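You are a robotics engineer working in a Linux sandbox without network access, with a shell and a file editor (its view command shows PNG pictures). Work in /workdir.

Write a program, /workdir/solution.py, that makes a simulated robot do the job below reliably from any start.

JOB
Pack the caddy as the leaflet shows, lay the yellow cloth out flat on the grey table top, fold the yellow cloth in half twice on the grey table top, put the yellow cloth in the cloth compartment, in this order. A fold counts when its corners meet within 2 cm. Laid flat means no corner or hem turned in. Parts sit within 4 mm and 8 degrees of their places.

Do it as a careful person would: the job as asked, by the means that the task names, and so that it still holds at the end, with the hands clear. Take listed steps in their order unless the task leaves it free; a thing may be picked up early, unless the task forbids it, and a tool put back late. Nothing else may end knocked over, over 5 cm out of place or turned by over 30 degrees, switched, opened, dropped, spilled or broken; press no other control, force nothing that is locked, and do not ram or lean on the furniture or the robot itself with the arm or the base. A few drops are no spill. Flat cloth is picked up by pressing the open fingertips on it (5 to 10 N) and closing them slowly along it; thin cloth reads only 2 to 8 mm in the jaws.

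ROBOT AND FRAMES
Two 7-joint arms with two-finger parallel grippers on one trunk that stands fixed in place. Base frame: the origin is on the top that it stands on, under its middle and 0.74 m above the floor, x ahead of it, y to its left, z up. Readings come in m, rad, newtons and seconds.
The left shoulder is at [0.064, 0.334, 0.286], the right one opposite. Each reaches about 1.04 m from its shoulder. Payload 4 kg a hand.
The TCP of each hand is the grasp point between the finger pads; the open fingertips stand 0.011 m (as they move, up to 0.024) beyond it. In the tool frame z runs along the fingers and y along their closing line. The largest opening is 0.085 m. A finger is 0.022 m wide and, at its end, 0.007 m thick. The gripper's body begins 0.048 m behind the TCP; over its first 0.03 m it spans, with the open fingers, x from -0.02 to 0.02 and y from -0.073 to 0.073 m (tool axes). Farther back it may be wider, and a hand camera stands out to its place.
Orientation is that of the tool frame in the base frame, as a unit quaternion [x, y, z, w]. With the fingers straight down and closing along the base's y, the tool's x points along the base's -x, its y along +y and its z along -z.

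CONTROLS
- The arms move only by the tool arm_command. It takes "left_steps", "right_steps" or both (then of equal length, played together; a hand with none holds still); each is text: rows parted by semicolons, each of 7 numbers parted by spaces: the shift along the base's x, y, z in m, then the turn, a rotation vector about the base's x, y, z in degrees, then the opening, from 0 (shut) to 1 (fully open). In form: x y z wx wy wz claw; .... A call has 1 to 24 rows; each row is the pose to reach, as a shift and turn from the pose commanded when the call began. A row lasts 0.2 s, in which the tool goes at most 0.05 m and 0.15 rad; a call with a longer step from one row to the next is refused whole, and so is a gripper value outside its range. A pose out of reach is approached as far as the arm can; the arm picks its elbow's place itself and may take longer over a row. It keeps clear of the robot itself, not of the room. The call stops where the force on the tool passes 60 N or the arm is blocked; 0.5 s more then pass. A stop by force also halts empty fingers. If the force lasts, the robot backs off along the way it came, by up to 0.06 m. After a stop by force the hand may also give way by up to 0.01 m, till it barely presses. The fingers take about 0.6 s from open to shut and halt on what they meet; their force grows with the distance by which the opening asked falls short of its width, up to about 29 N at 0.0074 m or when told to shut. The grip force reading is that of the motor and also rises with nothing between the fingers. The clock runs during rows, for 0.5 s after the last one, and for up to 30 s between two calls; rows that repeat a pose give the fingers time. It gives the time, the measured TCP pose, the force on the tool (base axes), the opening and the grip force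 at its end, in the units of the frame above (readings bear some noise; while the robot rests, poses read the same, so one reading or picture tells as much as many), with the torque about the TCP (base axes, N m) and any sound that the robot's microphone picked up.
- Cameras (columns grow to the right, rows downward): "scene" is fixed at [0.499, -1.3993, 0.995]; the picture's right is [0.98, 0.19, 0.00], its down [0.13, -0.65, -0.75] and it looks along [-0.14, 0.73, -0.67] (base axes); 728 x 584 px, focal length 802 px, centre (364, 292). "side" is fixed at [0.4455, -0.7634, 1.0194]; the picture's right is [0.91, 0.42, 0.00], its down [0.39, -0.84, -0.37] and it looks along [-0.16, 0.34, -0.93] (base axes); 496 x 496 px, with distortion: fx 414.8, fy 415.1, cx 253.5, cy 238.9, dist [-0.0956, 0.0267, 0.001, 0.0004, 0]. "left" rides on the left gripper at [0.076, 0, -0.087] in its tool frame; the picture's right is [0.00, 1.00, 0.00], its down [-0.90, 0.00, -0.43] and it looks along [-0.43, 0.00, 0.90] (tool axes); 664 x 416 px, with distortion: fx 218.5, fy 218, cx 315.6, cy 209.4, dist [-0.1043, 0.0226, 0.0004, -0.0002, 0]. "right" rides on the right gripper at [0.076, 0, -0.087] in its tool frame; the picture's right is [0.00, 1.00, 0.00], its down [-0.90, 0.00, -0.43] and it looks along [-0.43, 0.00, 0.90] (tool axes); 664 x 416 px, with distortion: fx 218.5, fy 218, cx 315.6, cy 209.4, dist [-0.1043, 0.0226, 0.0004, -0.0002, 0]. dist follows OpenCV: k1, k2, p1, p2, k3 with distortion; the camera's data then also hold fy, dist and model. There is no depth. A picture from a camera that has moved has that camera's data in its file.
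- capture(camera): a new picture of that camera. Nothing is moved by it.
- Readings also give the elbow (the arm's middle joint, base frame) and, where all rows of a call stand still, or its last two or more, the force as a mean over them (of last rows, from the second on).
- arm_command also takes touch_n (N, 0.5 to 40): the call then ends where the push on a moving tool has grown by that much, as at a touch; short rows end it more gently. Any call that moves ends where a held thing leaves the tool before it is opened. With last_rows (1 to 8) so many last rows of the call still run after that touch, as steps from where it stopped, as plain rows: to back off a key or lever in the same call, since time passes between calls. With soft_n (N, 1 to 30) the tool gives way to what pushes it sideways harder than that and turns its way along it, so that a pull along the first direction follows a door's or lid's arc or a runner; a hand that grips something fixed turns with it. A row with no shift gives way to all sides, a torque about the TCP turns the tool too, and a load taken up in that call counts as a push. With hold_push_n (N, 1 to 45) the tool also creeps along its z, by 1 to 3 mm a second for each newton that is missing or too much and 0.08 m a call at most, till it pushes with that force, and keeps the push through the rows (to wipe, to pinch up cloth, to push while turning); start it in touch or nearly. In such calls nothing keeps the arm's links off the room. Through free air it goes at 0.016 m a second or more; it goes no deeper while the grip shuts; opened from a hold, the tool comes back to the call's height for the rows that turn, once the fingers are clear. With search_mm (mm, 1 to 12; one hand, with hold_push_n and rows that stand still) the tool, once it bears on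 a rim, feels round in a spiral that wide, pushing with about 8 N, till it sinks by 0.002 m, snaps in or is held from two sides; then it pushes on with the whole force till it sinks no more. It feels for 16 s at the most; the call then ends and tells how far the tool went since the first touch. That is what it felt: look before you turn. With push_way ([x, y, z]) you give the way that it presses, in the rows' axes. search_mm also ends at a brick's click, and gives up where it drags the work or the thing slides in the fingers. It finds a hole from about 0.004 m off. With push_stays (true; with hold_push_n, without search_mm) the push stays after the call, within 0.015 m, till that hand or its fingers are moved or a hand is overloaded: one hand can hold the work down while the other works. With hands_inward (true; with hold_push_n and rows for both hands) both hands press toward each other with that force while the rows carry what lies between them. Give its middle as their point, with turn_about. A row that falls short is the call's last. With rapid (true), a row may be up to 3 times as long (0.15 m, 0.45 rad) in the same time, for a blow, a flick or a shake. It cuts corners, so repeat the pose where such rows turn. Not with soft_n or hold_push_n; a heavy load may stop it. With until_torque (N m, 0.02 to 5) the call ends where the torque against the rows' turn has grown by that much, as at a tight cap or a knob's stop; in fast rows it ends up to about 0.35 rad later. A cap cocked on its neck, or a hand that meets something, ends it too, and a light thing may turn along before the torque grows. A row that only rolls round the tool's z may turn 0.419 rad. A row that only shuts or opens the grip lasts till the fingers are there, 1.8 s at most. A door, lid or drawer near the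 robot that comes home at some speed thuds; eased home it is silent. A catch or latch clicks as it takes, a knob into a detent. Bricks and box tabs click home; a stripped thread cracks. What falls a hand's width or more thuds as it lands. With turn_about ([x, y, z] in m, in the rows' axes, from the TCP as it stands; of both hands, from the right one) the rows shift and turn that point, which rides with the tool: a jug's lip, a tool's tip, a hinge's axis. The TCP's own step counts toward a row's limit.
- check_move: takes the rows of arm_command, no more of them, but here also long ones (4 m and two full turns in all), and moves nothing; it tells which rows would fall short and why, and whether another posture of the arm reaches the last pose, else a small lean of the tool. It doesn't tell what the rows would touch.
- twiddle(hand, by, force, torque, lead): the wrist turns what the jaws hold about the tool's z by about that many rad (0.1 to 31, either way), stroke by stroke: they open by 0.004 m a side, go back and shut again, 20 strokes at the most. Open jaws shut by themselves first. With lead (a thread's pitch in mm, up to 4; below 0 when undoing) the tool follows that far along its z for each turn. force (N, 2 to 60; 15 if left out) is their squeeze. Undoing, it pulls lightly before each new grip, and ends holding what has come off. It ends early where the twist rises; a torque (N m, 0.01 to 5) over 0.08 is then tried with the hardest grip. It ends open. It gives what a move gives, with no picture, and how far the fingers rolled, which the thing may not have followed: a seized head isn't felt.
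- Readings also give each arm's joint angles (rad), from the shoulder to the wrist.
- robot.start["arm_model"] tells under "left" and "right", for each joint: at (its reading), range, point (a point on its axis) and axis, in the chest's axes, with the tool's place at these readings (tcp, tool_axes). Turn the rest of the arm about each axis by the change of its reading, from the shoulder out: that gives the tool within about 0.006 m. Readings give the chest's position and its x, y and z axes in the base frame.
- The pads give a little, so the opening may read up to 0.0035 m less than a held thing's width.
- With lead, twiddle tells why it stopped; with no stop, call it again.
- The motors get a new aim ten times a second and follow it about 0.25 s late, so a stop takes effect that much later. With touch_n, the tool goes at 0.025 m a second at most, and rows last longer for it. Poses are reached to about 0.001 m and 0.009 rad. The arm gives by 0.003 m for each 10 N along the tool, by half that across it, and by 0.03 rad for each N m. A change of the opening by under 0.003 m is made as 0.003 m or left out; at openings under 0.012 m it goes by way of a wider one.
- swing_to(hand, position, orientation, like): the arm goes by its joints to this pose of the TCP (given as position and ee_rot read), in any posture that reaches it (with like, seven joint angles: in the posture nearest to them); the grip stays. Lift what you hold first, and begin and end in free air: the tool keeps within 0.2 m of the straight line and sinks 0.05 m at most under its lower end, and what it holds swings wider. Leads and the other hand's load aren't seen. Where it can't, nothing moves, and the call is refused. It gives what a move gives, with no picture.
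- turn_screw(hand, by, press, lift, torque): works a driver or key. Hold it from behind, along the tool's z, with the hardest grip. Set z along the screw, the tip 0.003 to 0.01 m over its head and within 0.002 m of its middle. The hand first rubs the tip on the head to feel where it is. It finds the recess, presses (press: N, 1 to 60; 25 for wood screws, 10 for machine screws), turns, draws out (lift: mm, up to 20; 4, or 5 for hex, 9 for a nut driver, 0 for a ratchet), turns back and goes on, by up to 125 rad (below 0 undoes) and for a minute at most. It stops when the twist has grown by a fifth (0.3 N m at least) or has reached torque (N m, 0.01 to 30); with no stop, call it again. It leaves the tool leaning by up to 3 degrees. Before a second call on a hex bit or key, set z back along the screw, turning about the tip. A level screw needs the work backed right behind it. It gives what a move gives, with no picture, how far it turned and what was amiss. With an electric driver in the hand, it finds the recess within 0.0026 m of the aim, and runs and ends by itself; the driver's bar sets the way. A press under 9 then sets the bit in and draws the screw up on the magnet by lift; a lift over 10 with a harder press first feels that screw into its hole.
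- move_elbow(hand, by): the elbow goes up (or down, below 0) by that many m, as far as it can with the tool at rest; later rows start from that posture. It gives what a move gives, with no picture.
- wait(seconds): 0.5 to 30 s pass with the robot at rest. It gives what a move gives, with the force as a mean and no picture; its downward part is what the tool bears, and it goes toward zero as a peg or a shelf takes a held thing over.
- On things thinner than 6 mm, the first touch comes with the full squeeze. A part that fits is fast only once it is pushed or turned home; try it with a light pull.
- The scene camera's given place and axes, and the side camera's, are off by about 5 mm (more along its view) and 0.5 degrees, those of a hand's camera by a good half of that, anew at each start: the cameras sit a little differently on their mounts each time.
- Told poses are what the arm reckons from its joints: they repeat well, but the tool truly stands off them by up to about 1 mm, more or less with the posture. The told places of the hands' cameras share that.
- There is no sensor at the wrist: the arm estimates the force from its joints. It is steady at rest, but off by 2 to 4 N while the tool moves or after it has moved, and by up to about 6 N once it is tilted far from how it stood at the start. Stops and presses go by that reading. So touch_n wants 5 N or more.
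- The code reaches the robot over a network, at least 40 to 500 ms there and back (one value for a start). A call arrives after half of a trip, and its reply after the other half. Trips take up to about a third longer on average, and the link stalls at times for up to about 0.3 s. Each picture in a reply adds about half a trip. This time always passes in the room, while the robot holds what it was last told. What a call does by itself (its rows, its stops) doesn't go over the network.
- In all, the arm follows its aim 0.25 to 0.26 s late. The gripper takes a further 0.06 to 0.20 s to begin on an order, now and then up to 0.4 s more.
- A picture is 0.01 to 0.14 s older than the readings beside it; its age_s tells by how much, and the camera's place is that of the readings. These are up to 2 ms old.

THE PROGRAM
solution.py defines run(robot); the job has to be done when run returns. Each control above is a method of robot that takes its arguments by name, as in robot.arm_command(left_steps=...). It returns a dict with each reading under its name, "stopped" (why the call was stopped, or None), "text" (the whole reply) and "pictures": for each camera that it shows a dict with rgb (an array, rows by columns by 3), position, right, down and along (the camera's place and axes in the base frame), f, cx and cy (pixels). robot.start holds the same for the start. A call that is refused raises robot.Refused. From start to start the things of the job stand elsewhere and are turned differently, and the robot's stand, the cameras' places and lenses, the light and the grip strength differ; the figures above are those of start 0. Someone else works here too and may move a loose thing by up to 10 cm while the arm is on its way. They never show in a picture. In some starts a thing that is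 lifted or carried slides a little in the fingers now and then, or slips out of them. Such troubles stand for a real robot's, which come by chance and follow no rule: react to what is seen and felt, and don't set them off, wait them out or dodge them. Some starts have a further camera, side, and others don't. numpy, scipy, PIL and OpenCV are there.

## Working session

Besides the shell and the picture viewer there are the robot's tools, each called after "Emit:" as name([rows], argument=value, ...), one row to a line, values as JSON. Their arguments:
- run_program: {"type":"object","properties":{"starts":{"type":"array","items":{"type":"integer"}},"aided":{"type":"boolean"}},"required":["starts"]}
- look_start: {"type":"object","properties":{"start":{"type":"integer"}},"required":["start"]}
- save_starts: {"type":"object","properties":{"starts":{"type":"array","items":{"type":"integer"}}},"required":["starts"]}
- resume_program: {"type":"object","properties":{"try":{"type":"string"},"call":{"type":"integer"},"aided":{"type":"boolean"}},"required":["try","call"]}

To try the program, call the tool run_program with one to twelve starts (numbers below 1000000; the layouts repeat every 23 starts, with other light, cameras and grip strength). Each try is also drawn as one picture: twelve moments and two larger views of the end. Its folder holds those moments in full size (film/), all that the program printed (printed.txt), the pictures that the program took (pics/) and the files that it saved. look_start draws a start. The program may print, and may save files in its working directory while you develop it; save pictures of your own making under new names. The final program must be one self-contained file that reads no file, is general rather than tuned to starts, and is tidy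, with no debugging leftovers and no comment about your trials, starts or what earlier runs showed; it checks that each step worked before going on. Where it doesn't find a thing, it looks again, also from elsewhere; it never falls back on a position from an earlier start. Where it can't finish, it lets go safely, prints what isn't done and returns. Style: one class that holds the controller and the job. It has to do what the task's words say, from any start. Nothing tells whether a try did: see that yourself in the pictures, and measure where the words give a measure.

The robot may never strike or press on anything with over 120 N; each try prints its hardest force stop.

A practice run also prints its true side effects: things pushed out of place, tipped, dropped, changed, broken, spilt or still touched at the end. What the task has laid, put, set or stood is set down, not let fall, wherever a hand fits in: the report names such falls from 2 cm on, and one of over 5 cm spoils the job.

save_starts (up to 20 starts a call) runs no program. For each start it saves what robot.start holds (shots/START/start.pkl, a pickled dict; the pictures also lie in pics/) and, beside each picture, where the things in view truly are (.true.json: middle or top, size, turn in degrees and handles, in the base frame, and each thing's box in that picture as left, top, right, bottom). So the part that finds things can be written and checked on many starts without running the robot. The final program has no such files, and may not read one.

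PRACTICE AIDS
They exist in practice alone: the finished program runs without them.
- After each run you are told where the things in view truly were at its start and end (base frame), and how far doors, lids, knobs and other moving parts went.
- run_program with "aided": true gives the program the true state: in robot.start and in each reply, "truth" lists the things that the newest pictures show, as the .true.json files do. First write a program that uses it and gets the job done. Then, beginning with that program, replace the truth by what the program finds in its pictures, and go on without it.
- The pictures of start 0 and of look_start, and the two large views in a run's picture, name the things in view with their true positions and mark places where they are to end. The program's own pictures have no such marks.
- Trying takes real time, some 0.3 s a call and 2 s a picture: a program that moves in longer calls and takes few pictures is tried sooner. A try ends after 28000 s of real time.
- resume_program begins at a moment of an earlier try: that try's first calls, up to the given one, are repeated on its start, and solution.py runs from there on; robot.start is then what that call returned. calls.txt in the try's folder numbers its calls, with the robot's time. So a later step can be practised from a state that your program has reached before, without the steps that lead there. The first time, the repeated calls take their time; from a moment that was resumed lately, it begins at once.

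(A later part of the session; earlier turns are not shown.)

```bash
cd /workdir; cat src/h_flat.py; cat lab3.py; cat full.py
```

```text
    # ---- Laying the cloth flat ----

    def tip_grip(self, corner):
        """A grip across a corner of any shape."""
        inward = heading(angle_of(corner.edges[0]) + corner.angle / 2)
        return Grip(corner.point + 0.022 * inward, across(inward), 0.04, np.zeros(2))

    def corner_grip(self, corner, other):
        """A grip on a corner that, where it can, pleats the edge toward another corner and turns nothing in."""
        which = np.argmax(corner.edges @ (other.point - corner.point))
        edge = corner.edges[which]
        if abs(corner.angle - np.pi / 2) > 0.4 or edge @ unit(other.point - corner.point) < 0.9:
            return self.tip_grip(corner)
        inward = across(edge) * (1 - 2 * which)
        return Grip(corner.point + 0.025 * edge + 0.012 * inward, edge, 0.036, 0.018 * edge)

    def hanging_shape(self, span):
        """The outline that the cloth is laid down in from grips so far apart, with the room each point needs."""
        if span == 0:
            return np.array([(0, 0, 0.06), (0.07, 0.2, 0.01), (-0.07, 0.2, 0.01), (0.07, 0.3, 0.01),
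                             (-0.07, 0.3, 0.01), (0, 0.39, 0.06)])
        if span > 0.31:
            return np.array([(0.2, 0, 0.05), (-0.2, 0, 0.05), (0, 0, 0.01), (0.1, 0.1, 0.01),
                             (-0.1, 0.1, 0.01), (0, 0.2, 0.06)])
        return np.array([(side * CLOTH_SIDE / 4, back * (CLOTH_SIDE - 0.01) / 4, 0.05 if abs(side) == 2 and back % 4 == 0 else 0.01)
                         for side in range(-2, 3) for back in range(5)])

    def plan_airing(self, corners, centre, turn_over=False):
        """A plan to lift the cloth by one corner or two and to lay it down again, or None."""
        if len(corners) == 1:
            grip = self.tip_grip(corners[0])
            outward = across(grip.closing)
            return self.plan_lay([grip], grip.point - 0.1 * outward, outward, self.hanging_shape(0), 0.34, [0])
        grips = [self.corner_grip(*pair) for pair in (corners, corners[::-1])]
        line = grips[1].point - grips[0].point
        side = across(unit(line))
        aside = (centre - grips[0].point) @ side
        shape = self.hanging_shape(np.linalg.norm(line))
        ways = [(centre, np.sign(aside) * (side if turn_over else -side))]
        if abs(aside) < 0.04:
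            ways = [(centre - aside * side, way) for way in (side, -side)]
        plans = [self.plan_lay(grips, *way, shape, shape[:, 1].max() - 0.05, DRAGS) for way in ways]
        return max(filter(None, plans), key=lambda plan: plan["worth"], default=None)

    def stretch(self, plan):
        """Draw the hands apart till the cloth between them is taut, and plan anew how to lay it down."""
        poses = {hand: self.pose(hand) for hand in HANDS}
        line = (tip_of(poses["left"]) - tip_of(poses["right"]))[:2]
        ways = {hand: np.r_[sign * unit(line), np.zeros(5)] for hand, sign in zip(HANDS, (1, -1))}
        steps = np.arange(0.002, max(0.38 - np.linalg.norm(line), 0.006) / 2, 0.002)
        paths = {hand: poses[hand] + np.outer(steps, ways[hand]) for hand in HANDS}
        count = max(np.r_[np.minimum(*(self.slack(hand, paths[hand]) for hand in HANDS)) > 0, False].argmin(), 1)
        self.play({hand: path[:count] for hand, path in paths.items()}, touch_n=6)
        self.move({hand: self.pose(hand) - 0.004 * ways[hand] for hand in HANDS})
        tips = np.array([tip_of(self.pose(hand)) for hand in HANDS])
        slides = [placed(np.r_[0, 0, plan["turned"]], plan["grips"][hand].slide) for hand in HANDS]
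        grips = [Grip(tip[:2] - slide, -across(heading(self.pose(hand)[3])), 0.0, slide)
                 for hand, tip, slide in zip(HANDS, tips, slides)]
        forward = across(unit(line)) * np.sign(across(line) @ plan["forward"])
        shape = self.hanging_shape(np.linalg.norm(tips[0] - tips[1]))
        return self.plan_lay(grips, tips[:, :2].mean(0), forward, shape, shape[:, 1].max() - 0.05, DRAGS,
                             lifted=tips[:, 2].mean()) or plan

    def air(self, plan, smooth=True):
        """Lift the cloth, stretch it if both hands hold it, and lay it down."""
        if not self.lift(plan):
            return
        if len(plan["paths"]) == 2 and self.grips_hold(HANDS):
            taut = self.stretch(plan)
            if taut is not plan and not self.follow(taut, slice(1, -6), 0.03):
                self.let_go(HANDS, 0.04)
                return
            plan = taut
        self.released = np.array([tip_of(path[-1])[:2] for path in plan["paths"].values()])
        self.lay(plan, smooth)

    def rate_corner(self, view, outline, corner):
        """The log of the chance that a corner of the outline is one of the cloth's own, lying alone.

        Such a corner is smooth, stands out from the heap and casts no shadow on the table.
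        """
        span = np.arange(-0.06, 0.0601, 0.001)
        offsets = np.dstack(np.meshgrid(span, span))
        reach = np.linalg.norm(offsets, axis=2)
        light = np.log(self.sample(view, view["rgb"][..., :2].sum(2, np.float32), level(corner.point + offsets, 0.002)) + 5)
        cloth = cv2.fillPoly(np.zeros(reach.shape, np.uint8), [np.int32(1000 * (outline - corner.point) + 60.5)], 1)
        inside, outside = ndimage.distance_transform_edt(cloth) > 3.5, ndimage.distance_transform_edt(1 - cloth)
        rim, table = (outside > 3) & (outside < 7) & (reach < 0.03), (outside > 18) & (outside < 28) & (reach < 0.05)
        shadow = np.median(light[table]) - np.median(light[rim])
        smooth = ndimage.gaussian_filter(light * inside, 2) / (ndimage.gaussian_filter(inside * 1.0, 2) + 1e-6)
        rough = np.log(np.hypot(*np.gradient(smooth))[inside & (reach < 0.05)].mean() + 0.001) + 4.4
        odds = (0.6 - 13 * np.clip(shadow, 0, 0.3) - 1.6 * rough + 3 * np.clip(np.pi / 2 - corner.angle, -0.3, 0.3)
                + 12 * (min(np.linalg.norm(corner.point - middle_of(outline)), 0.18) - 0.13) + 10 * (min(*corner.lengths, 0.1) - 0.03))
        return -np.logaddexp(0, -np.nan_to_num(odds, nan=-3)) - 0.1 * rough

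    def beside(self, outline, corner, way):
        """A spot on the outline a little way from a corner, as a corner to grip."""
        index = np.linalg.norm(outline - corner.point, axis=1).argmin() + 30 * way
        behind, point, ahead = outline[(index + np.array([-10, 0, 10])) % len(outline)]
        edges = np.array([unit(ahead - point), unit(behind - point)])
        return Corner(point, edges, np.zeros(2), (angle_of(edges[1]) - angle_of(edges[0])) % (2 * np.pi))

    def choices(self, view, outline, stuck):
        """The corners to lift the cloth by, one or two at a time, with the most promising first."""
        share = area_of(outline) / CLOTH_SIDE ** 2
        rated = [(self.rate_corner(view, outline, corner), corner) for corner in corners_of(outline)]
        options = [(rate - 1 - (len(self.released) == 1) - 20 * max(share - 0.45, 0) + 5 * stuck, [corner]) for rate, corner in rated]
        for (rate, corner), (other_rate, other) in itertools.combinations(sorted(rated, key=lambda item: -item[0]), 2):
            line = other.point - corner.point
            length = np.linalg.norm(line)
            worth = rate + other_rate
            again = [np.linalg.norm(self.released - end.point, axis=1).min(initial=1) < 0.06 for end in (corner, other)]
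            worth -= 0.15 * sum(again) + (1.5 if share < 0.6 else 0.6) * (all(again) and len(self.released) == 2)
            if length > 0.32:
                options += [(worth - 0.7 - 20 * max(share - 0.5, 0), [corner, self.beside(outline, other, way)]) for way in (1, -1)]
            elif length > 0.12:
                sides = (outline - corner.point) @ across(unit(line))
                bulge = min(sides.max(), -sides.min())
                options.append((worth + 1.5 * np.exp(-((length - CLOTH_SIDE) / 0.035) ** 2 - (bulge / 0.03) ** 2), [corner, other]))
        return [option[1] for option in sorted(options, key=lambda option: self.dice.normal(0, 0.1) - option[0])]

    def flaws(self, outline):
        """Where an outline falls short of the flat cloth's, worst first; None if it is far from square."""
        if area_of(outline) < 0.86 * CLOTH_SIDE ** 2 or sides_of(frame_of(outline)).min() < 0.245:
            return None
        square, loop = square_near(frame_of(outline)), outline.astype(np.float32)
        flaws = []
        for corner, after in zip(square, np.roll(square, -1, 0)):
            for spots, way in (([corner], unit(corner - square.mean(0))),
                               (corner + np.outer(np.linspace(0.25, 0.75, 9), after - corner), unit(across(corner - after)))):
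                depths = [-cv2.pointPolygonTest(loop, tuple(spot), True) for spot in spots]
                flaws.append(Flaw(max(depths), spots[np.argmax(depths)], way))
        return sorted(flaws, key=lambda flaw: -flaw.depth)

    def smooth_out(self, flaws, tried):
        """Spread the cloth toward the worst flaw that is still worth a try. Tells whether there was one."""
        for flaw in flaws:
            before = [earlier.depth for earlier in tried if earlier.way @ flaw.way > 0.9]
            spent = before and (len(before) > 2 or flaw.depth < FLAT_WITHIN or flaw.depth > before[-1] - 0.002)
            if flaw.depth < 0.007 or len(tried) > 6 or spent and flaw.depth > 0.013:
                break
            plan = not spent and self.plan_spread(flaw.spot - flaw.way * min(2 * flaw.depth + 0.022, 0.075), flaw.way)
            if plan:
                tried.append(flaw)
                self.spread(*plan)
                return True
        return False

    def pull_taut(self, outline, pulled):
        """Press on the two corners that lie too near each other and draw them apart. Tells whether there were any."""
        frame = frame_of(outline)
        spots = np.array([nearest(outline, corner) + 0.026 * unit(frame.mean(0) - corner) for corner in frame])
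        lines = [Flaw(SEEN_SIDE * (np.sqrt(2) if b - a == 2 else 1) - np.linalg.norm(frame[b] - frame[a]),
                      spots[[a, b]], unit(frame[b] - frame[a])) for a, b in itertools.combinations(range(4), 2)]
        for line in sorted(lines, key=lambda line: -line.depth):
            before = [earlier.depth for earlier in pulled if abs(earlier.way @ line.way) > 0.9
                      and np.linalg.norm((earlier.spot - line.spot).mean(0)) < 0.06]
            if line.depth < 0.007 or len(pulled) > 4 or before and line.depth > before[-1] - 0.004:
                continue
            pull = line.depth / 2 + (0.001 if np.linalg.norm(line.spot[1] - line.spot[0]) > CLOTH_SIDE else 0.004)
            tips = [level(spot + np.outer(np.linspace(0, sign * pull, 5), line.way), 0) for spot, sign in zip(line.spot, (-1, 1))]
            _, margin, paths = max((self.plan_hands(
                dict(zip(hands, tips)), dict.fromkeys(HANDS, np.full(5, angle_of(line.way) + turn)), dict.fromkeys(HANDS, 0),
                steady=True) for hands in (HANDS, HANDS[::-1]) for turn in (0, np.pi / 2)), key=lambda plan: plan[0])
            if margin > 0 and self.come_down({hand: path[0] for hand, path in paths.items()}, 5):
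                self.play({hand: path - path[0] + self.pose(hand) for hand, path in paths.items()}, hold_push_n=5)
                pulled.append(line)
                return True
        return False

    def plan_turning_over(self, outline):
        """If a corner is cut off, a plan that lays the cloth on its other face, where the flap can be reached."""
        frame = frame_of(outline)
        gaps = np.array([np.linalg.norm(nearest(outline, point) - point) for point in frame])

        def corner(index, other):
            edges = np.array([unit(frame[(index + step) % 4] - frame[index]) for step in (1, -1)])
            past_flap = max(1.4 * gaps[index] - 0.005, 0) * unit(frame[other] - frame[index])
            return Corner(frame[index] + past_flap, edges, np.zeros(2), np.pi / 2)

        worst = gaps.argmax()
        for other in sorted(((worst + 1) % 4, (worst - 1) % 4), key=lambda index: -gaps[index]):
            plan = gaps[worst] > 0.011 and self.plan_airing([corner(worst, other), corner(other, worst)], frame.mean(0), True)
            if plan:
                return plan
        return None

    def flatten(self):
        """Air and smooth the cloth till it lies flat. Gives its outline."""
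        shares, tried, pulled, slid, idle = [], [], [], False, 0
        for count in range(70):
            outline, view = self.see_cloth()
            flaws = self.flaws(outline)
            if flaws:
                frame = frame_of(outline)
                if flaws[0].depth > 0.007 and self.room_for(frame) < 0.03 and not slid:
                    slid = True
                    self.slide(frame, climb(lambda shift: min(self.room_for(moved(frame, shift)), 0.05) - 0.1 * np.linalg.norm(
                        shift * (1, 1, 0.15)), np.zeros(3), (0.02, 0.02, 0.1), 2)[0])
                    continue
                whole = max(np.linalg.norm(nearest(outline, corner) - corner) for corner in frame) < 0.014
                if whole and self.pull_taut(outline, pulled) or self.smooth_out(flaws, tried):
                    continue
                if flaws[0].depth < FLAT_WITHIN + 0.0002 * max(count - 30, 0):
                    return outline
                plan = self.plan_turning_over(outline) if tried else None
                if plan:
                    tried, pulled = [], []
                    self.air(plan, smooth=False)
                    continue
            shares.append(area_of(outline) / CLOTH_SIDE ** 2)
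            stuck = len(shares) > 2 and shares[-1] < 0.6 and max(shares[-2:]) < shares[-3] + 0.05
            shares, tried, pulled, slid = [] if stuck else shares, [], [], False
            plans = (self.plan_airing(corners, middle_of(outline)) for corners in self.choices(view, outline, stuck))
            plan = next(filter(None, plans), None)
            idle = 0 if plan else idle + 1
            if idle == 3:
                break
            if plan:
                self.air(plan)
        raise Unfinished("the cloth could not be laid flat")
"""fold experiments from a resumed flat state"""
from full import *
import os,types
def g(C): return np.linalg.norm(C[:,None,:2]-C[:,:2],axis=2).max()*1000
class M(D):
    TWICE=False; CAP=1e9; PICS=False; K=0
    def setup(s,base,st):
        T=layout(st); true_room(s,T)
        if not os.path.exists(f'/workdir/runs/{base}/shots.pkl'): s.cloth=BENCH[None]; return
        S=pickle.load(open(f'/workdir/runs/{base}/shots.pkl','rb'))
        s.mount['right']=[x['mount'] for x in S if x['cam']=='right'][-1]
        s.parts={n:(np.r_[T[n]['centre'][:2],0],UP) for n in PARTS}; s.cloth=BENCH[None]
    def peek(s,tag='p'):
        if s.PICS:
            for h in HANDS: s.cap(h,tag)
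        s.scene(tag); return s.C()
    def rel(s,tag):
        """own corners along/outward from the first positions of the far corners"""
        C=s.peek(tag); f=s.plan['forward']; far=[i for i in range(4) if i not in s.near]; R=[]
        for i in s.near:
            j=min(far,key=lambda j:abs((s.C0[i]-s.C0[j])[:2]@across(f))); out=across(f)*np.sign((s.C0[j]-s.C0.mean(0))[:2]@across(f))
            e=(C[i]-C[j])[:2]; R.append((e@f,e@out,C[i,2]))
        d=(C-s.C0)[far,:2]@f
        print(f' {tag}:',mm(R) if len(s.loose)==1 else s.offsets(),'far',mm([d]),end=';')
    def plan_along(s,frame,v):
        forward,line=unit(frame[2:].sum(0)-frame[:2].sum(0)),unit(frame[1]-frame[0]); lines=[]
        for corner,target,inward in((frame[0],frame[3],line),(frame[1],frame[2],-line)):
            start=corner+v.flap*forward+(v.inset+v.opening)*inward; end=target-v.short*forward+(v.inset+v.opening-v.wide)*inward
            arc=[[*(start+(end-start)*a),h*(CLOTH_SIDE/2-v.low)] for a,h in v.arc]
            lines.append(np.array([[*(start-inward*v.opening/2),0],*arc,[*end,v.z+.004*len(s.loose)]]))
        n=len(lines[0]); leans=np.outer(np.r_[0,np.array([max(a-.2,0)/.76 for a,h in v.arc]).clip(0,1)*v.tilt,v.tilt],forward)
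        yaws=dict.fromkeys(HANDS,np.full(n,angle_of(forward))); op=dict.fromkeys(HANDS,[v.opening,*[0]*(n-1)])
        worth,margin,paths=max((s.plan_hands(dict(zip(h,lines)),yaws,op,steady=True,leans=leans) for h in(HANDS,HANDS[::-1])),key=lambda p:p[0])
        return dict(worth=worth,margin=margin,paths=paths,frame=frame,forward=forward,v=v)
    def raise_hem(s,plan):
        if 'v' not in plan: return D.raise_hem(s,plan)
        s.plan=plan; C=s.C(); s.near=[i for i in range(4) if (C[i,:2]-plan['frame'].mean(0))@plan['forward']<0]; s.C0=C; P=plan['paths']
        print(f"f{len(s.loose)+1} m{plan['margin']*1000:.0f} p",*[f"{p[0][4:6]@plan['forward']:.1f}" for p in P.values()],end='')
        l=unit(P['right'][0][:2]-P['left'][0][:2]); l=across(plan['forward'])*np.sign(l@across(plan['forward'])); s.inward={'left':l,'right':-l}
        ok=s.pinch({h:p[0] for h,p in P.items()},{h:s.inward[h]*plan['v'].opening/2 for h in HANDS})
        s.follow(plan,slice(1,3),.02); C=s.peek('low'); print(' w',mm([[s.width(h)*10 for h in HANDS]]),'z',mm([C[s.near,2]]),end='')
        return ok
    def plan_fold(s,frame,v):
        if v.along: return s.plan_along(frame,v)
        forward,line=unit(frame[2:].sum(0)-frame[:2].sum(0)),unit(frame[1]-frame[0]); lines=[]
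        for corner,target,inward in((frame[0],frame[3],line),(frame[1],frame[2],-line)):
            start=corner+v.flap*forward+v.inset*inward; end=target-(v.flap+v.short)*forward+(v.inset-v.wide)*inward
            arc=[[*(start+(end-start)*a),h*(CLOTH_SIDE/2-v.flap)] for a,h in v.arc]
            lines.append(np.array([[*(start-forward*v.opening/2),0],*arc,[*end,v.z+.004*len(s.loose)]]))
        n=len(lines[0]); leans=np.outer(np.r_[-v.roll,np.array([max(a-.2,0)/.76 for a,h in v.arc]).clip(0,1)*v.tilt,v.tilt],forward)
        yaws=dict.fromkeys(HANDS,np.full(n,angle_of(across(forward)))); op=dict.fromkeys(HANDS,[v.opening,*[0]*(n-1)])
        worth,margin,paths=max((s.plan_hands(dict(zip(h,lines)),yaws,op,steady=True,leans=leans) for h in(HANDS,HANDS[::-1])),key=lambda p:p[0])
        return dict(worth=worth,margin=margin,paths=paths,frame=frame,forward=forward)
    def one(s,o,v):
        if len(s.loose)==0 and v.k is not None:
            plan=sorted((s.plan_fold(fr,v) for fr in s.hems_of(frame_of(o))),key=lambda p:-p['worth'])[v.k]
        else: plan=s.get_ready(o,s.hems_of,lambda fr:s.plan_fold(fr,v))
        if plan is None or plan['margin']<-.003: print('noplan',plan and plan['margin']); return None
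        if not s.raise_hem(plan): return None
        f=plan['forward']; P=plan['paths']; s.loose.append(f)
        if v.trace:
            far=[i for i in range(4) if i not in s.near]
            for k in range(3,len(P['left'])):
                print(' ',mm([(s.C()-s.C0)[far,:2]@f]),end=''); s.follow(plan,slice(k,k+1),v.step); s.scene('t')
        else: s.follow(plan,slice(3,None),v.step)
        s.rel('held')
        print(' tip',mm([[(tip_of(s.pose(h))[:2]-plan['frame'][2:].mean(0))@f for h in HANDS]]),end='')
        s.release(v,f)
        if v.pat: s.rise(HANDS,.06); s.rel('swept')
        if v.pat: s.pat(v,f,P)
        s.rise(HANDS,.045 if v.wipe else HOVER); s.rel('free')
        s.cloth=(plan['frame'].mean(0)+f*CLOTH_SIDE/4)[None]
        if v.wipe: s.wipe(v,f,P); s.rise(HANDS,HOVER); s.rel('wiped')
        if v.last: return None
        o,_=s.see_cloth(); s.has_size(o); return o
    def wipe(s,v,f,P):
        st={h:leaned(P[h][-1]+np.r_[-v.behind*f-s.inw(h,f,P)*v.pout,-v.z-.004*(len(s.loose)-1),0,0,0,0],-v.lean*f) for h in HANDS}
        s.move({h:[raised(p,.03),raised(p,.006)] for h,p in st.items()},.03); s.play({h:[s.pose(h)]*2 for h in HANDS},hold_push_n=6)
        stroke=v.behind+v.flap+v.past; op=np.linspace(0,stroke,2+int(stroke/.008)); paths={}
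        for h in HANDS:
            p=s.pose(h); R=attitude(p); y=R.apply([0,1,0]); y*=np.sign(y[:2]@f)
            Q=np.tile(p,(len(op),1)); Q[:,:3]+=np.outer(op/2,y)-np.outer(tip_reach(op)-tip_reach(0),R.apply(UP)); Q[:,6]=op
            if v.press2:
                L=np.array([leaned(Q[-1],k*(v.lean+.02)*f) for k in(.33,.66,1,1)]); L[:,2]-=np.array([.33,.66,1,1])*v.lean*stroke/2*.8; Q=np.r_[Q,L]
            paths[h]=Q
        s.play(paths,hold_push_n=6)
    def pat(s,v,f,P):
        paths={}
        for h in HANDS:
            e=P[h][-1]; at=lambda x,z:e+np.r_[f*x,z,0,0,0,v.pgap]+np.r_[-s.inw(h,f,P)*v.pout,np.zeros(5)]
            x=v.flap-v.pat
            paths[h]=[raised(s.pose(h),max(e[2]+.025-s.pose(h)[2],0)),at(x-.035,.025),at(x-.025,.004),at(x-.012,.001),at(x,0)]
        s.move(paths); s.play({h:[s.pose(h)]*2 for h in HANDS},hold_push_n=v.pn)
    def inw(s,h,f,P): return across(f)*np.sign((P['left'][-1]+P['right'][-1]-2*P[h][-1])[:2]@across(f))
    def release(s,v,f):
        paths={}
        if v.along:
            if v.press: return s.let_go(HANDS,v.gap,{h:-s.inward[h]*v.gap/2 for h in HANDS})
            return s.move({h:[s.pose(h)+np.r_[-s.inward[h]*k*v.gap/2,0,0,0,0,k*v.gap] for k in(.3,.6,1,1)] for h in HANDS})
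        for h in HANDS:
            p=s.pose(h); R=attitude(p); y=R.apply([0,1,0]); y*=np.sign(y[:2]@f); z=R.apply([0,0,1])
            op=[p+np.r_[v.keep*y*gap/2,0,0,0,gap] for gap in(v.gap/2,v.gap,v.gap)]
            way=-z*v.out+np.r_[f*v.fwd,0]
            paths[h]=op+[op[-1]+np.r_[way*k,0,0,0,0] for k in(.25,.5,.75,1)]
        s.move(paths)
def V(**k):
    d=dict(behind=.026,lean=.07,past=-.005,press2=1,last=0,trace=0,pat=0,pgap=.014,pn=6,pout=.004,along=0,press=1,low=.01,flap=.035,opening=.045,inset=.013,roll=.03,short=.002,wide=.002,arc=ARC,z=.008,tilt=0,k=0,step=.02,keep=1,gap=.024,out=.05,fwd=0,wipe=0); d.update(k); return types.SimpleNamespace(**d)
def H(**k): return V(**{**dict(along=1,flap=.003,inset=.005,opening=.034,short=.003,wide=.002,z=.005,gap=.04),**k})
def go(robot,base,vs,**k):
    d=M(robot); vars(d).update(k)
    try:
        d.setup(base,my_start()); o,_=d.see_cloth()
        for v in vs:
            if o is not None: o=d.one(o,v) if not callable(v) else v(d,o)
    except Exception: traceback.print_exc()
    print(f" end {d.state['time']:.0f}s"); d.dump()
def my_run():
    import re
    m=re.search(r'(\d+)_start',os.getcwd()); return int(m.group(1)) if m and 'dry' not in os.getcwd() else int(os.environ['RUN'])
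def S(**k): return V(**{**dict(out=0,fwd=k.get('flap',.035)+.01,z=.009,pat=.016,short=-.003),**k})
def W(**k): return V(**{**dict(out=.03,wipe=1,z=.009,short=-.003,pout=.004),**k})
"""the whole job with a compact trace"""
from aid import *
import core
def mm(x): return ' '.join(','.join(str(int(round(v*1000))) for v in np.atleast_1d(r)) for r in x)
class D(Dev):
    n=0; CAP=1150; TWICE=True
    def C(s): return np.array(s.truth['yellow cloth']['own_corners'])
    def scene(s,tag): s.tag=tag; s.robot.capture(camera='scene'); s.tag=''
    def see_cloth(s,*a,**k):
        if s.state['time']>s.CAP: raise Unfinished('time cap')
        s.tag=f'S{s.n}'; o,v=Dev.see_cloth(s,*a,**k); s.shots[-1]['outline']=o; s.tag=''; s.shot=s.shots[-1]; s.n+=1
        if s.flat:
            f=s.flaws(o); print(f" {area_of(o)/.285**2*100:.0f}"+(f"g{f[0].depth*1000:.0f}" if f else ''),end='')
        return o,v
    flat=False
    def pack(s):
        Dev.pack(s); print(f"packed {s.state['time']:.0f}s",[n[:5] for n in s.fallen],end='')
    def flatten(s):
        s.flat=True; o=Dev.flatten(s); s.flat=False; C=s.C()
        print(f"\nflat[{s.robot.n}] S{s.n-1} sides",mm(sides_of(C[:,:2])),'z',mm(C[:,2]),end=''); return o
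    def spread(s,*a):
        if s.flat: print('s',end='')
        Dev.spread(s,*a)
    def slide(s,fr,sh,*a): print('>' if s.flat else f' >{np.degrees(sh[2]):.0f}',end=''); Dev.slide(s,fr,sh,*a)
    def air(s,plan,smooth=True):
        s.shot['grips']=list(plan['grips'].values()); print('F' if not smooth else 'aA'[len(plan['grips'])-1],end=''); Dev.air(s,plan,smooth)
    def lay(s,plan,*a):
        r=Dev.lay(s,plan,*a)
        if not r: print('!',end='')
        return r
    def raise_hem(s,plan):
        s.plan=plan; C=s.C(); s.near=[i for i in range(4) if (C[i,:2]-plan['frame'].mean(0))@plan['forward']<0]; s.C0=C
        print(f"\nf{len(s.loose)+1}[{s.robot.n}]{s.state['time']:.0f}s m{plan['margin']*1000:.0f} p",*[f"{np.hypot(*p[0][4:6]):.1f}" for p in plan['paths'].values()],end='')
        r=Dev.raise_hem(s,plan); print('' if r else ' MISS',end=''); return r
    def left_lying(s,hands,spots):
        s.tag='low'; x=Dev.left_lying(s,hands,spots); s.tag=''; s.shots[-1]['spots']=spots; C=s.C()
        print(f" w{mm([[s.width(h)*10 for h in HANDS]])} lying {x:.2f} z",mm([C[s.near,2]]),end='')
        return x if not s.USE_TRUTH else float(C[s.near,2].min()<.03)
    USE_TRUTH=True
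    def offsets(s):
        C=s.C(); f=s.plan['forward']; far=[i for i in range(4) if i not in s.near]
        if len(s.loose)==1:
            R=[]
            for i in s.near:
                j=min(far,key=lambda j:np.linalg.norm(C[i]-C[j])); e=(C[i]-C[j])[:2]; out=across(f)*np.sign((C[j]-C.mean(0))[:2]@across(f))
                R.append((e@f,e@out,C[i,2]))
            return mm(R)
        E=C[:,:2]-C[far,:2].mean(0); return mm(np.c_[E@f,E@s.loose[0],C[:,2]][far+s.near])+f' max {s.worst():.0f}'
    def worst(s): C=s.C(); return np.linalg.norm(C[:,None,:2]-C[:,:2],axis=2).max()*1000
    def close(s,tag):
        for h in HANDS: s.cap(h,tag)
    def turn_over(s,plan):
        r=Dev.turn_over(s,plan); s.close(f'w{len(s.loose)}a'); print(' |',s.offsets(),'' if r else 'LOST',end='')
        if r and s.TWICE:
            s.spread({h:p[-3] for h,p in plan['paths'].items()},plan['forward'],plan['paths']['left'][-1][6]); s.close(f'w{len(s.loose)}b'); print('|',s.offsets(),end='')
        return r
    def has_size(s,o):
        r=Dev.has_size(s,o); fr=frame_of(o); print(f' | S{s.n-1}',mm([sides_of(fr)]),f'{area_of(o)/area_of(fr):.2f}','ok' if r else 'BAD',end=''); return r
    def stow(s,o):
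        print(f'\nstow[{s.robot.n}]',end=''); r=Dev.stow(s,o); C=s.C()
        print(' K',mm(np.c_[s.in_caddy(C[:,:2])-BAY_MIDDLE,C[:,2]]),f'max {s.worst():.0f}','DONE' if r else 'redo',end=''); return r
def start(robot,**k):
    d=D(robot); vars(d).update(k)
    try: d.run()
    except Exception: traceback.print_exc()
    print(f" end {d.state['time']:.0f}s"); d.dump()
```

```bash
cd /workdir; cat src/c_control.py; cat lab2.py
```

```text
class Unfinished(Exception):
    """A step of the job could not be done."""


class Job:
    """The robot's controller, its sight, and the steps of the job."""

    def __init__(self, robot):
        self.robot = robot
        self.state = robot.start
        chest = np.array(robot.start["chest position"])
        self.shoulder = {}
        for hand in HANDS:
            points = robot.start["arm_model"][hand]["point"]
            self.shoulder[hand] = chest + [points[0][0], points[0][1], points[1][2]]
        self.opening = {hand: min(robot.start[hand + "_width"], OPEN) for hand in HANDS}
        self.mount = {hand: np.zeros(6) for hand in HANDS}
        self.leaflet = None
        self.caddy = None
        self.parts = {}
        self.packed = []
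        self.fallen = {}
        self.held = None
        self.cloth = None
        self.released = np.zeros((0, 2))
        self.loose = []     # for each fold, the direction of the side where its hems lie
        self.dice = np.random.default_rng(0)
        self.grey = {}

    # ---- Poses and clearance ----

    def bearing(self, hand, poses):
        """The direction from the shoulder to the wrist."""
        poses = np.asarray(poses)
        wrist = poses[..., :2] + HAND_LENGTH * poses[..., 4:6] - self.shoulder[hand][:2]
        return np.arctan2(wrist[..., 1], wrist[..., 0])

    def unwound(self, hand, poses):
        """The same poses with whole turns added, so that the first lies in the wrist's range."""
        poses = np.array(poses, float)
        first = poses.reshape(-1, 7)[0]
        poses[..., 3] -= 2 * np.pi * np.floor((first[3] - self.bearing(hand, first)) / (2 * np.pi))
        return poses

    def pose(self, hand):
        turn = Rotation.from_quat(self.state[hand + "_ee_rot"])
        back = -turn.apply([0, 0, 1])
        lean = unit(back[:2]) * np.arctan2(np.hypot(back[0], back[1]), back[2])
        ahead = (Rotation.from_rotvec([lean[1], -lean[0], 0]) * turn).apply([-1, 0, 0])
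        return self.unwound(
            hand, [*self.state[hand + "_position"], angle_of(ahead), *lean, self.opening[hand]])

    def elbows(self, hand, wrists):
        """Where the elbow is at its highest for each place of the wrist."""
        shoulder = self.shoulder[hand]
        span = np.linalg.norm(wrists - shoulder, axis=-1, keepdims=True)
        along = (wrists - shoulder) / span
        outward = UP - along * along[..., 2:]
        outward /= np.linalg.norm(outward, axis=-1, keepdims=True)
        foot = np.minimum((span ** 2 + UPPER_ARM ** 2 - FOREARM ** 2) / (2 * span), UPPER_ARM)
        return shoulder + along * foot + outward * np.sqrt(UPPER_ARM ** 2 - foot ** 2)

    def links(self, hand, angles):
        """Points on the joints' axes and the TCP, and the axes, at joint angles."""
        model = self.robot.start["arm_model"][hand]
        points, axes = np.array([*model["point"], model["tcp"]]), np.array(model["axis"])
        for joint, angle in enumerate(angles - model["at"]):
            turn = Rotation.from_rotvec(axes[joint] * angle).as_matrix().T
            points[joint:] = points[joint] + (points[joint:] - points[joint]) @ turn
            axes[joint:] = axes[joint:] @ turn
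        return points, axes

    def elbow_track(self, hand, poses):
        """Where the elbow will be along poses, as the arm follows them with the least motion of its joints."""
        angles, poses = np.array(self.state[hand + "_joint angles"]), np.r_[[self.pose(hand)], poses]
        turns = attitude(poses[1:]) * attitude(poses[:-1]).inv()
        track = []
        for step in np.c_[np.diff(poses[:, :3], axis=0), turns.as_rotvec()].tolist() + [np.zeros(6)]:
            points, axes = self.links(hand, angles)
            track.append(points[3])
            angles += np.linalg.pinv(np.c_[np.cross(axes, points[7] - points[:7]), axes].T, 0.01) @ step
        return self.state[hand + "_elbow"] + np.array(track[1:]) - track[0]

    def body(self, hand, poses):
        """Balls that cover the hand and the arm, elbow up: centres for each pose, radii, and the arm's span."""
        local = np.repeat(HAND_BALLS[None, :, :3], len(poses), 0)
        local[..., 1] += poses[:, 6:7] * HAND_BALLS[:, 4]
        centres = poses[:, None, :3] + local @ attitude(poses).as_matrix().transpose(0, 2, 1)
        wrist = wrist_of(poses)
        elbow = self.elbows(hand, wrist)
        forearm = [wrist + (elbow - wrist) * share for share in (0.25, 0.5, 0.75, 1)]
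        return (np.concatenate([centres, np.stack(forearm, 1)], 1), np.r_[HAND_BALLS[:, 3], 0.05, 0.05, 0.06, 0.08],
                np.linalg.norm(wrist - self.shoulder[hand], axis=1))

    def distance(self, points, skip=()):
        """How far points are from the robot's columns and from what stands on the table."""
        flat, height = points[..., :2], points[..., 2]

        def upright(gap, top):
            return np.where((gap > 0) & (height > top), np.hypot(gap, height - top),
                            np.maximum(gap, height - top))

        columns = [((0, 0), 0.052, 0.11), ((-0.03, 0), 0.04, 0.6)]
        columns += [(shoulder[:2], 0.05, 0.34) for shoulder in self.shoulder.values()]
        for name, foot, axis in self.parts_over_caddy((name, *stance) for name, stance in self.parts.items()):
            if name not in skip:
                part = PARTS[name]
                ends = foot + np.outer((0, 0.5, 1), axis) * part.height
                top = ends[:, 2].max() + part.radius * np.hypot(*axis[:2])
                columns += [(end[:2], part.radius, top) for end in ends[:1 if abs(axis[2]) > 0.99 else 3]]
        gaps = [upright(np.linalg.norm(flat - middle, axis=-1) - radius, top)
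                for middle, radius, top in columns]
        if self.caddy is not None and "caddy" not in skip:
            local = self.in_caddy(flat)
            gap = np.maximum(from_box(np.abs(local) - CADDY_SIZE[:2] / 2),
                             -from_box(np.abs(local - BAY_MIDDLE) - BAY_SIZE / 2))
            gaps.append(upright(gap, CADDY_SIZE[2]))
        if self.leaflet is not None:
            gaps.append(self.room_distance(points))
        return np.min(gaps, 0)

    def slack(self, hand, poses, skip=()):
        """For each pose the least margin, in m, to obstacles, to the reach and to the wrist's stop."""
        poses = np.atleast_2d(poses)
        centres, radii, span = self.body(hand, poses)
        clear = (self.distance(centres, skip) - radii).min(1)
        floor = (centres[:, 8:, 2] - radii[8:]).min(1)
        twist = np.pi - np.abs(poses[:, 3] - self.bearing(hand, poses) - np.pi)
        return np.min([clear, floor, span - 0.25, 0.73 - span, (twist - 0.3) * 0.15], 0)

    def apart(self, left, right):
        """The gap between the two arms, pose by pose."""
        a, a_radii, _ = self.body("left", np.atleast_2d(left))
        b, b_radii, _ = self.body("right", np.atleast_2d(right))
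        gaps = np.linalg.norm(a[:, :, None] - b[:, None], axis=-1) - a_radii[:, None] - b_radii
        return gaps.min((1, 2))

    def margin(self, paths, skip=(), standing=None):
        """The least margin along the paths of one hand or both; a hand with none stands still."""
        both = {**(standing or {hand: self.pose(hand) for hand in HANDS}), **paths}
        return min(self.apart(both["left"], both["right"]).min(),
                   *(self.slack(hand, path, skip).min() for hand, path in paths.items()))

    # ---- Motion ----

    def between(self, hand, start, goal, shares, swing):
        """Poses on the way to a goal: straight, or swinging round the shoulder."""
        poses = start + np.outer(shares, goal - start)
        if swing:
            a, b = start[:2] - self.shoulder[hand][:2], goal[:2] - self.shoulder[hand][:2]
            radius = np.interp(shares, (0, 1), (np.linalg.norm(a), np.linalg.norm(b)))
            angle = np.interp(shares, (0, 1), (angle_of(a), angle_of(b)))
            poses[:, :2] = self.shoulder[hand][:2] + (radius * heading(angle)).T
        return poses

    def rows(self, waypoints, step=ROW_SHIFT, swing=False, starts=None):
        """Cut the waypoints of one hand or both into rows that begin at the starts, or at the present poses."""
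        at = starts or {hand: self.pose(hand) for hand in waypoints}
        paths = {hand: [] for hand in waypoints}
        for goals in zip(*(np.atleast_2d(points) for points in waypoints.values())):
            goals = dict(zip(waypoints, goals))
            count = 1
            for hand, goal in goals.items():
                poses = self.between(hand, at[hand], goal, np.linspace(0, 1, 9), swing)
                turns = attitude(poses[1:]) * attitude(poses[:-1]).inv()
                count = max(count, 8 * np.linalg.norm(np.diff(poses[:, :3], axis=0), axis=1).max() / step,
                            8 * turns.magnitude().max() / ROW_TURN)
            shares = np.linspace(0, 1, int(np.ceil(count)) + 1)[1:]
            for hand, goal in goals.items():
                paths[hand].append(self.between(hand, at[hand], goal, shares, swing))
            at = goals
        return {hand: np.concatenate(legs) for hand, legs in paths.items()}

    def play(self, paths, **options):
        """Send rows to the arms. Tells whether they ran to their end."""
        done, count = 0, max(len(path) for path in paths.values())
        while done < count:
            chunk = np.array_split(np.arange(done, count), -((done - count) // ROWS_A_CALL))[0]
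            if "left" in paths and "hold_push_n" not in options:
                chunk = chunk[:self.keep_elbow_off_wall(np.asarray(paths["left"])[chunk])]
                if not len(chunk):
                    return False
            done += len(chunk)
            steps = {}
            for hand, path in paths.items():
                poses = np.asarray(path)[chunk]
                turns = attitude(poses) * Rotation.from_quat(self.state[hand + "_ee_rot"]).inv()
                table = np.c_[poses[:, :3] - self.state[hand + "_position"],
                              turns.as_rotvec(degrees=True), np.clip(poses[:, 6] / OPEN, 0, 1)]
                steps[hand + "_steps"] = "; ".join(
                    " ".join(f"{value:.5f}" for value in row) for row in table)
            try:
                self.state = self.robot.arm_command(**steps, **options)
            except self.robot.Refused:
                return False
            self.opening.update({hand: path[chunk[-1]][6] for hand, path in paths.items()})
            if self.state["stopped"]:
                return False
        return True

    def obstructed(self):
        return any(word in str(self.state.get("stopped")) for word in ("limit", "blocked"))

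    def keep_elbow_off_wall(self, poses):
        """Raise the left elbow if it is about to swing near the wall. Tells how many poses it may follow."""
        def clear(gap):
            nearness = np.r_[[self.state["left_elbow"]], self.elbow_track("left", poses)][:, :2] @ heading(WALL[0])
            return np.r_[nearness[1:] < max(WALL[1] - gap, nearness[0] + 0.002), False].argmin()

        if clear(0.09) < min(len(poses), 4):
            self.raise_elbow("left")
        return max(clear(0.09), min(clear(0.062), 2))

    def raise_elbow(self, hand):
        try:
            self.state = self.robot.move_elbow(hand=hand, by=0.2)
        except self.robot.Refused:
            pass

    def untwist(self, hand):
        """Bring an arm that has wound itself up back to its plain posture. The hand must be high and empty."""
        angles, pose = self.state[hand + "_joint angles"], self.pose(hand)
        if abs(angles[2]) < 0.5 or pose[2] < 0.33:
            return
        sense, bearing = (-1 if hand == "left" else 1), self.bearing(hand, pose)
        like = [sense * bearing, 0.1, 0, angles[3], 0, np.pi - 0.1 - angles[3], sense * (pose[3] - bearing - np.pi)]
        try:
            self.state = self.robot.swing_to(hand=hand, position=list(self.state[hand + "_position"]),
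                                             orientation=list(self.state[hand + "_ee_rot"]),
                                             like=[float(angle) for angle in like])
        except self.robot.Refused:
            self.raise_elbow(hand)

    def move(self, waypoints, step=ROW_SHIFT, **options):
        return self.play(self.rows(waypoints, step), **options)

    def rise(self, hands, height):
        """Go straight up till the TCP is at least this high."""
        poses = {hand: self.pose(hand) for hand in hands}
        low = {hand: raised(pose, height - pose[2]) for hand, pose in poses.items()
               if pose[2] < height - 0.003}
        return not low or self.move(low)

    def home(self, hand):
        """A pose beside the robot that leaves the cloth and the other arm free."""
        away = -0.6 if hand == "left" else -0.15
        place = self.shoulder[hand][:2] + 0.29 * heading(away)
        return self.unwound(hand, [*place, 0.36, away + 2.3, 0, 0, self.opening[hand]])

    def ways(self, starts, goals):
        """Waypoints that may take hands from their starts to their goals: plain ones, then ones drawn by lot."""
        def over(height, middle):
            ends = {hand: [raised(pose, max(height - pose[2], 0)) for pose in (starts[hand], goal)]
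                    for hand, goal in goals.items()}
            return {hand: [start, *middle(hand, start, end), end, goals[hand]] for hand, (start, end) in ends.items()}

        def by_lot(hand, start, end):
            shares = np.sort(np.clip(self.dice.uniform(-0.5, 1.5, 2), 0, 1))
            spread = self.dice.random() * np.array([0.15, 0.15, 0, 0, 0.15, 0.15, 0])
            return start + np.outer(shares, end - start) + self.dice.normal(0, spread, (2, 7))

        for height, first in itertools.product((0, 0.2, 0.28, 0.36), (None, *goals) if len(goals) == 2 else [None]):
            yield over(height, lambda hand, start, end: [end if hand == first else start] if first else []), True
        for count in range(300):
            yield over(self.dice.uniform(0.1, 0.4), by_lot), count % 3 == 0

    def route(self, starts, goals):
        """Rows through free air that take hands from their starts to their goals; None if no way is clear."""
        def margin(poses):
            return self.margin({hand: poses[hand] for hand in goals}, standing=starts)

        if margin(goals) < -0.003:
            return None
        needed = min(0.02, margin(starts), margin(goals)) - 0.003
        best = -np.inf, None
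        for count, (waypoints, swing) in enumerate(self.ways(starts, goals)):
            paths = self.rows(waypoints, swing=swing, starts=starts)
            best = max(best, (margin(paths), paths), key=lambda way: way[0])
            if best[0] >= (needed if count < 60 else min(needed, 0.003)):
                break
        return best[1] if best[0] >= min(needed, 0) - 0.003 else None

    def travel(self, goals, detour=True):
        """Take hands through free air to their goals, by way of their homes if need be."""
        goals = {hand: self.unwound(hand, goal) for hand, goal in goals.items()}
        for _ in range(2):
            paths = self.route({hand: self.pose(hand) for hand in HANDS}, goals)
            if paths is None:
                break
            played = self.play(paths)
            for hand in goals:
                if hand == "left" or self.held is None:
                    self.untwist(hand)
            if played and all(np.linalg.norm(self.pose(hand)[:3] - goal[:3]) < 0.01 for hand, goal in goals.items()):
                return True
            if self.held is not None and not self.holds():
                return False
        return detour and self.go_home() and self.travel(goals, False)

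    def go_home(self):
        return any(all(self.travel({hand: self.home(hand) for hand in hands}, False) for hands in order)
                   for order in ([HANDS], [["right"], ["left"]], [["left"], ["right"]]))

    def width(self, hand):
        return self.state[hand + "_width"]
"""experiments on folds, unfolding and carrying; no packing"""
from full import *
def g(C): return np.linalg.norm(C[:,None,:2]-C[:,:2],axis=2).max()*1000
class L(D):
    TWICE=False; CAP=880
    def peek(s): s.scene('p'); return s.C()
    def pull_taut(s,o,p):
        n=len(p); r=Dev.pull_taut(s,o,p)
        if r: print(f"{'X' if np.linalg.norm(p[-1].spot[1]-p[-1].spot[0])>.285 else 'P'}{p[-1].depth*1000:.0f}",end='')
        return r
    wiping=False
    def spread(s,*a):
        if s.wiping: s.rise(HANDS,HOVER); s.peek(); print(' |',s.offsets(),end='')
        D.spread(s,*a)
    def turn_over(s,plan):
        s.wiping=True; r=D.turn_over(s,plan); s.wiping=False; return r
    def unfold(s,o):
        way=s.loose.pop(); fr=frame_of(o); fr=np.roll(fr,-np.argmax((fr+np.roll(fr,-1,0))@way),0)
        fr[2:]+=unit(fr[2:]-fr[1::-1])*0+np.array([unit(v) for v in fr[2:]-fr[1::-1]])*.135
        plan=s.plan_fold(fr,Hem(.03,.04,.016,s.PEEL[len(s.loose)])); P=plan['paths']; f=plan['forward']
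        print(f"\nU{len(s.loose)+1} m{plan['margin']*1000:.0f}",end='')
        if plan['margin']<-.003: return None
        if not s.pinch({h:p[0] for h,p in P.items()},dict.fromkeys(HANDS,f*.02)): print(' no grip',end=''); s.let_go(HANDS,.04); return None
        s.follow(plan,slice(1,3),.02); print(' z',mm([s.peek()[:,2]]),end=''); Dev.turn_over(s,plan); s.cloth=fr.mean(0)[None]
        o,_=s.see_cloth(); print(f' S{s.n-1} {area_of(o)/.285**2:.2f}',mm([sides_of(frame_of(o))]),end='')
        return o if area_of(o)>(.42 if s.loose else .8)*.285**2 else None
    KINDS={'a':(.055,.06,1),'b':(.055,.055,0),'c':(.03,.085,0),'d':(.047,.048,1)}
    def plan_carry(s,frame,kind,floor):
        d,w,along=s.KINDS[kind]
        middle,bay=frame.mean(0),placed(s.caddy,BAY_MIDDLE); outward=unit(frame[0]-middle); first=frame[0]-d*outward; start=first-along*w/2*outward; plans=[]
        for q in range(4):
            ahead=heading(s.caddy[2]+np.pi/4+q*np.pi/2); turn=(angle_of(ahead)-angle_of(outward)+np.pi)%(2*np.pi)-np.pi
            r=(start-middle)@outward; end=bay+(r-.005)*ahead; hang=r+.1
            keys=[(first,0,floor),(start-.003*outward,0,floor+.025),(start-.23*hang*outward,0,floor+.06),(start-.4*hang*outward,0,.7*hang+floor),(start-.4*hang*outward,0,.22)]
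            mid=keys[-1][0]
            keys+=[(mid+(end-hang*ahead-mid)*k,turn*k,.22) for k in np.linspace(0,1,9)[1:]]
            keys+=[(end-b*hang*ahead,turn,CADDY_FLOOR+h*hang+.01) for b,h in((1,1),(.76,.68),(.26,.15),(0,0))]
            worth,margin,paths=s.plan_hands({'right':np.array([[*p,h] for p,_,h in keys])},{'right':angle_of(outward)+along*np.pi/2+np.array([k[1] for k in keys])},{'right':w},upright=2)
            plans.append(dict(worth=worth,margin=margin,paths=paths,frame=frame,forward=ahead,outward=outward))
        return max(plans,key=lambda p:p['worth'])
    def carry(s,o,kind,floor):
        d,w,along=s.KINDS[kind]; print(f'\n {kind}[{s.robot.n}] {g(s.C()):.0f}',end='')
        pl=lambda fr:s.plan_carry(fr,kind,floor)
        plan=pl(s.from_loose_corner(frame_of(o))[0]) if floor else s.get_ready(o,s.from_loose_corner,pl)
        if plan is None or plan['margin']<-.006: print(' noplan',end=''); return o if floor else None
        path,ahead=plan['paths']['right'],plan['forward']
        ok=s.pinch({'right':path[0]},{'right':-along*w/2*plan['outward']})
        s.follow(plan,slice(1,3),.02); C=s.peek(); s.cap('right','K'); print(f" p{np.hypot(*path[0][4:6]):.1f},{np.hypot(*path[-1][4:6]):.1f} w{s.width('right')*1e4:.0f} z",mm([C[:,2]]),end='')
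        s.follow(plan,slice(3,-4),.03); s.follow(plan,slice(-4,None),.02)
        s.cloth=placed(s.caddy,BAY_MIDDLE)[None]; s.loose=[heading(angle_of(ahead)+t) for t in(np.pi/4,-np.pi/4)]
        if kind=='c': s.let_go(['right'],.024)
        else: s.let_go(['right'],w+.006,{'right':along*(w+.006)/2*ahead})
        print(f' -> {g(s.peek()):.0f}',end='')
        K=s.C()[:,:2].mean(0)
        if kind=='c' or s.WIPE:
            p=s.plan_spread(K-.075*ahead,ahead,(.07,.06),CADDY_FLOOR)
            if p: s.spread(*p)
        o,_=s.see_cloth(); C=s.C(); E=C[:,:2]-placed(s.caddy,BAY_MIDDLE); fr=frame_of(o)
        print(f' -> {g(C):.0f} S{s.n-1} K',mm(np.c_[E@ahead,E@across(ahead),C[:,2]]),'|',mm([sides_of(fr)]),f"in {-1000*from_box(np.abs(s.in_caddy(o)-BAY_MIDDLE)-BAY_SIZE/2).max():.0f}",end='')
        if g(C)>32: return None
        if from_box(np.abs(s.in_caddy(o)-BAY_MIDDLE)-BAY_SIZE/2).max()>-.006:
            turn=(s.caddy[2]-angle_of(fr[1]-fr[0])+np.pi/4)%(np.pi/2)-np.pi/4
            s.slide(fr,np.r_[placed(s.caddy,BAY_MIDDLE)-fr.mean(0),turn],CADDY_FLOOR); o,_=s.see_cloth()
        return o
    def pairs(s):
        C=s.C()[:,:2]; D_=np.linalg.norm(C[:,None]-C,axis=2)+np.eye(4); return D_.min(1).max()*1000
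    def pack(s): pass
    def fold_once(s,o):
        n=len(s.loose); r=s.fold(o); return (r if r is not None else s.cloth),len(s.loose)>n
    def put_cloth_away(s):
        k=my_start()//3; redo=0
        while True:
            s.loose=[]; o=s.flatten(); o,done=s.fold_once(o)
            if not done: continue
            if s.pairs()<16:
                o,done=s.fold_once(o)
                if done and g(s.C())<24:
                    for i in range(6):
                        o=s.carry(o,'abcd'[k%4],CADDY_FLOOR*(i>0)); k+=1
                        if o is None: break
                    print(); continue
            while s.loose and o is not None: o=s.unfold(o)
            print()
def start(robot,**k):
    d=L(robot); vars(d).update(k)
    try: d.run()
    except Exception: traceback.print_exc()
    print(f" end {d.state['time']:.0f}s"); d.dump()
```

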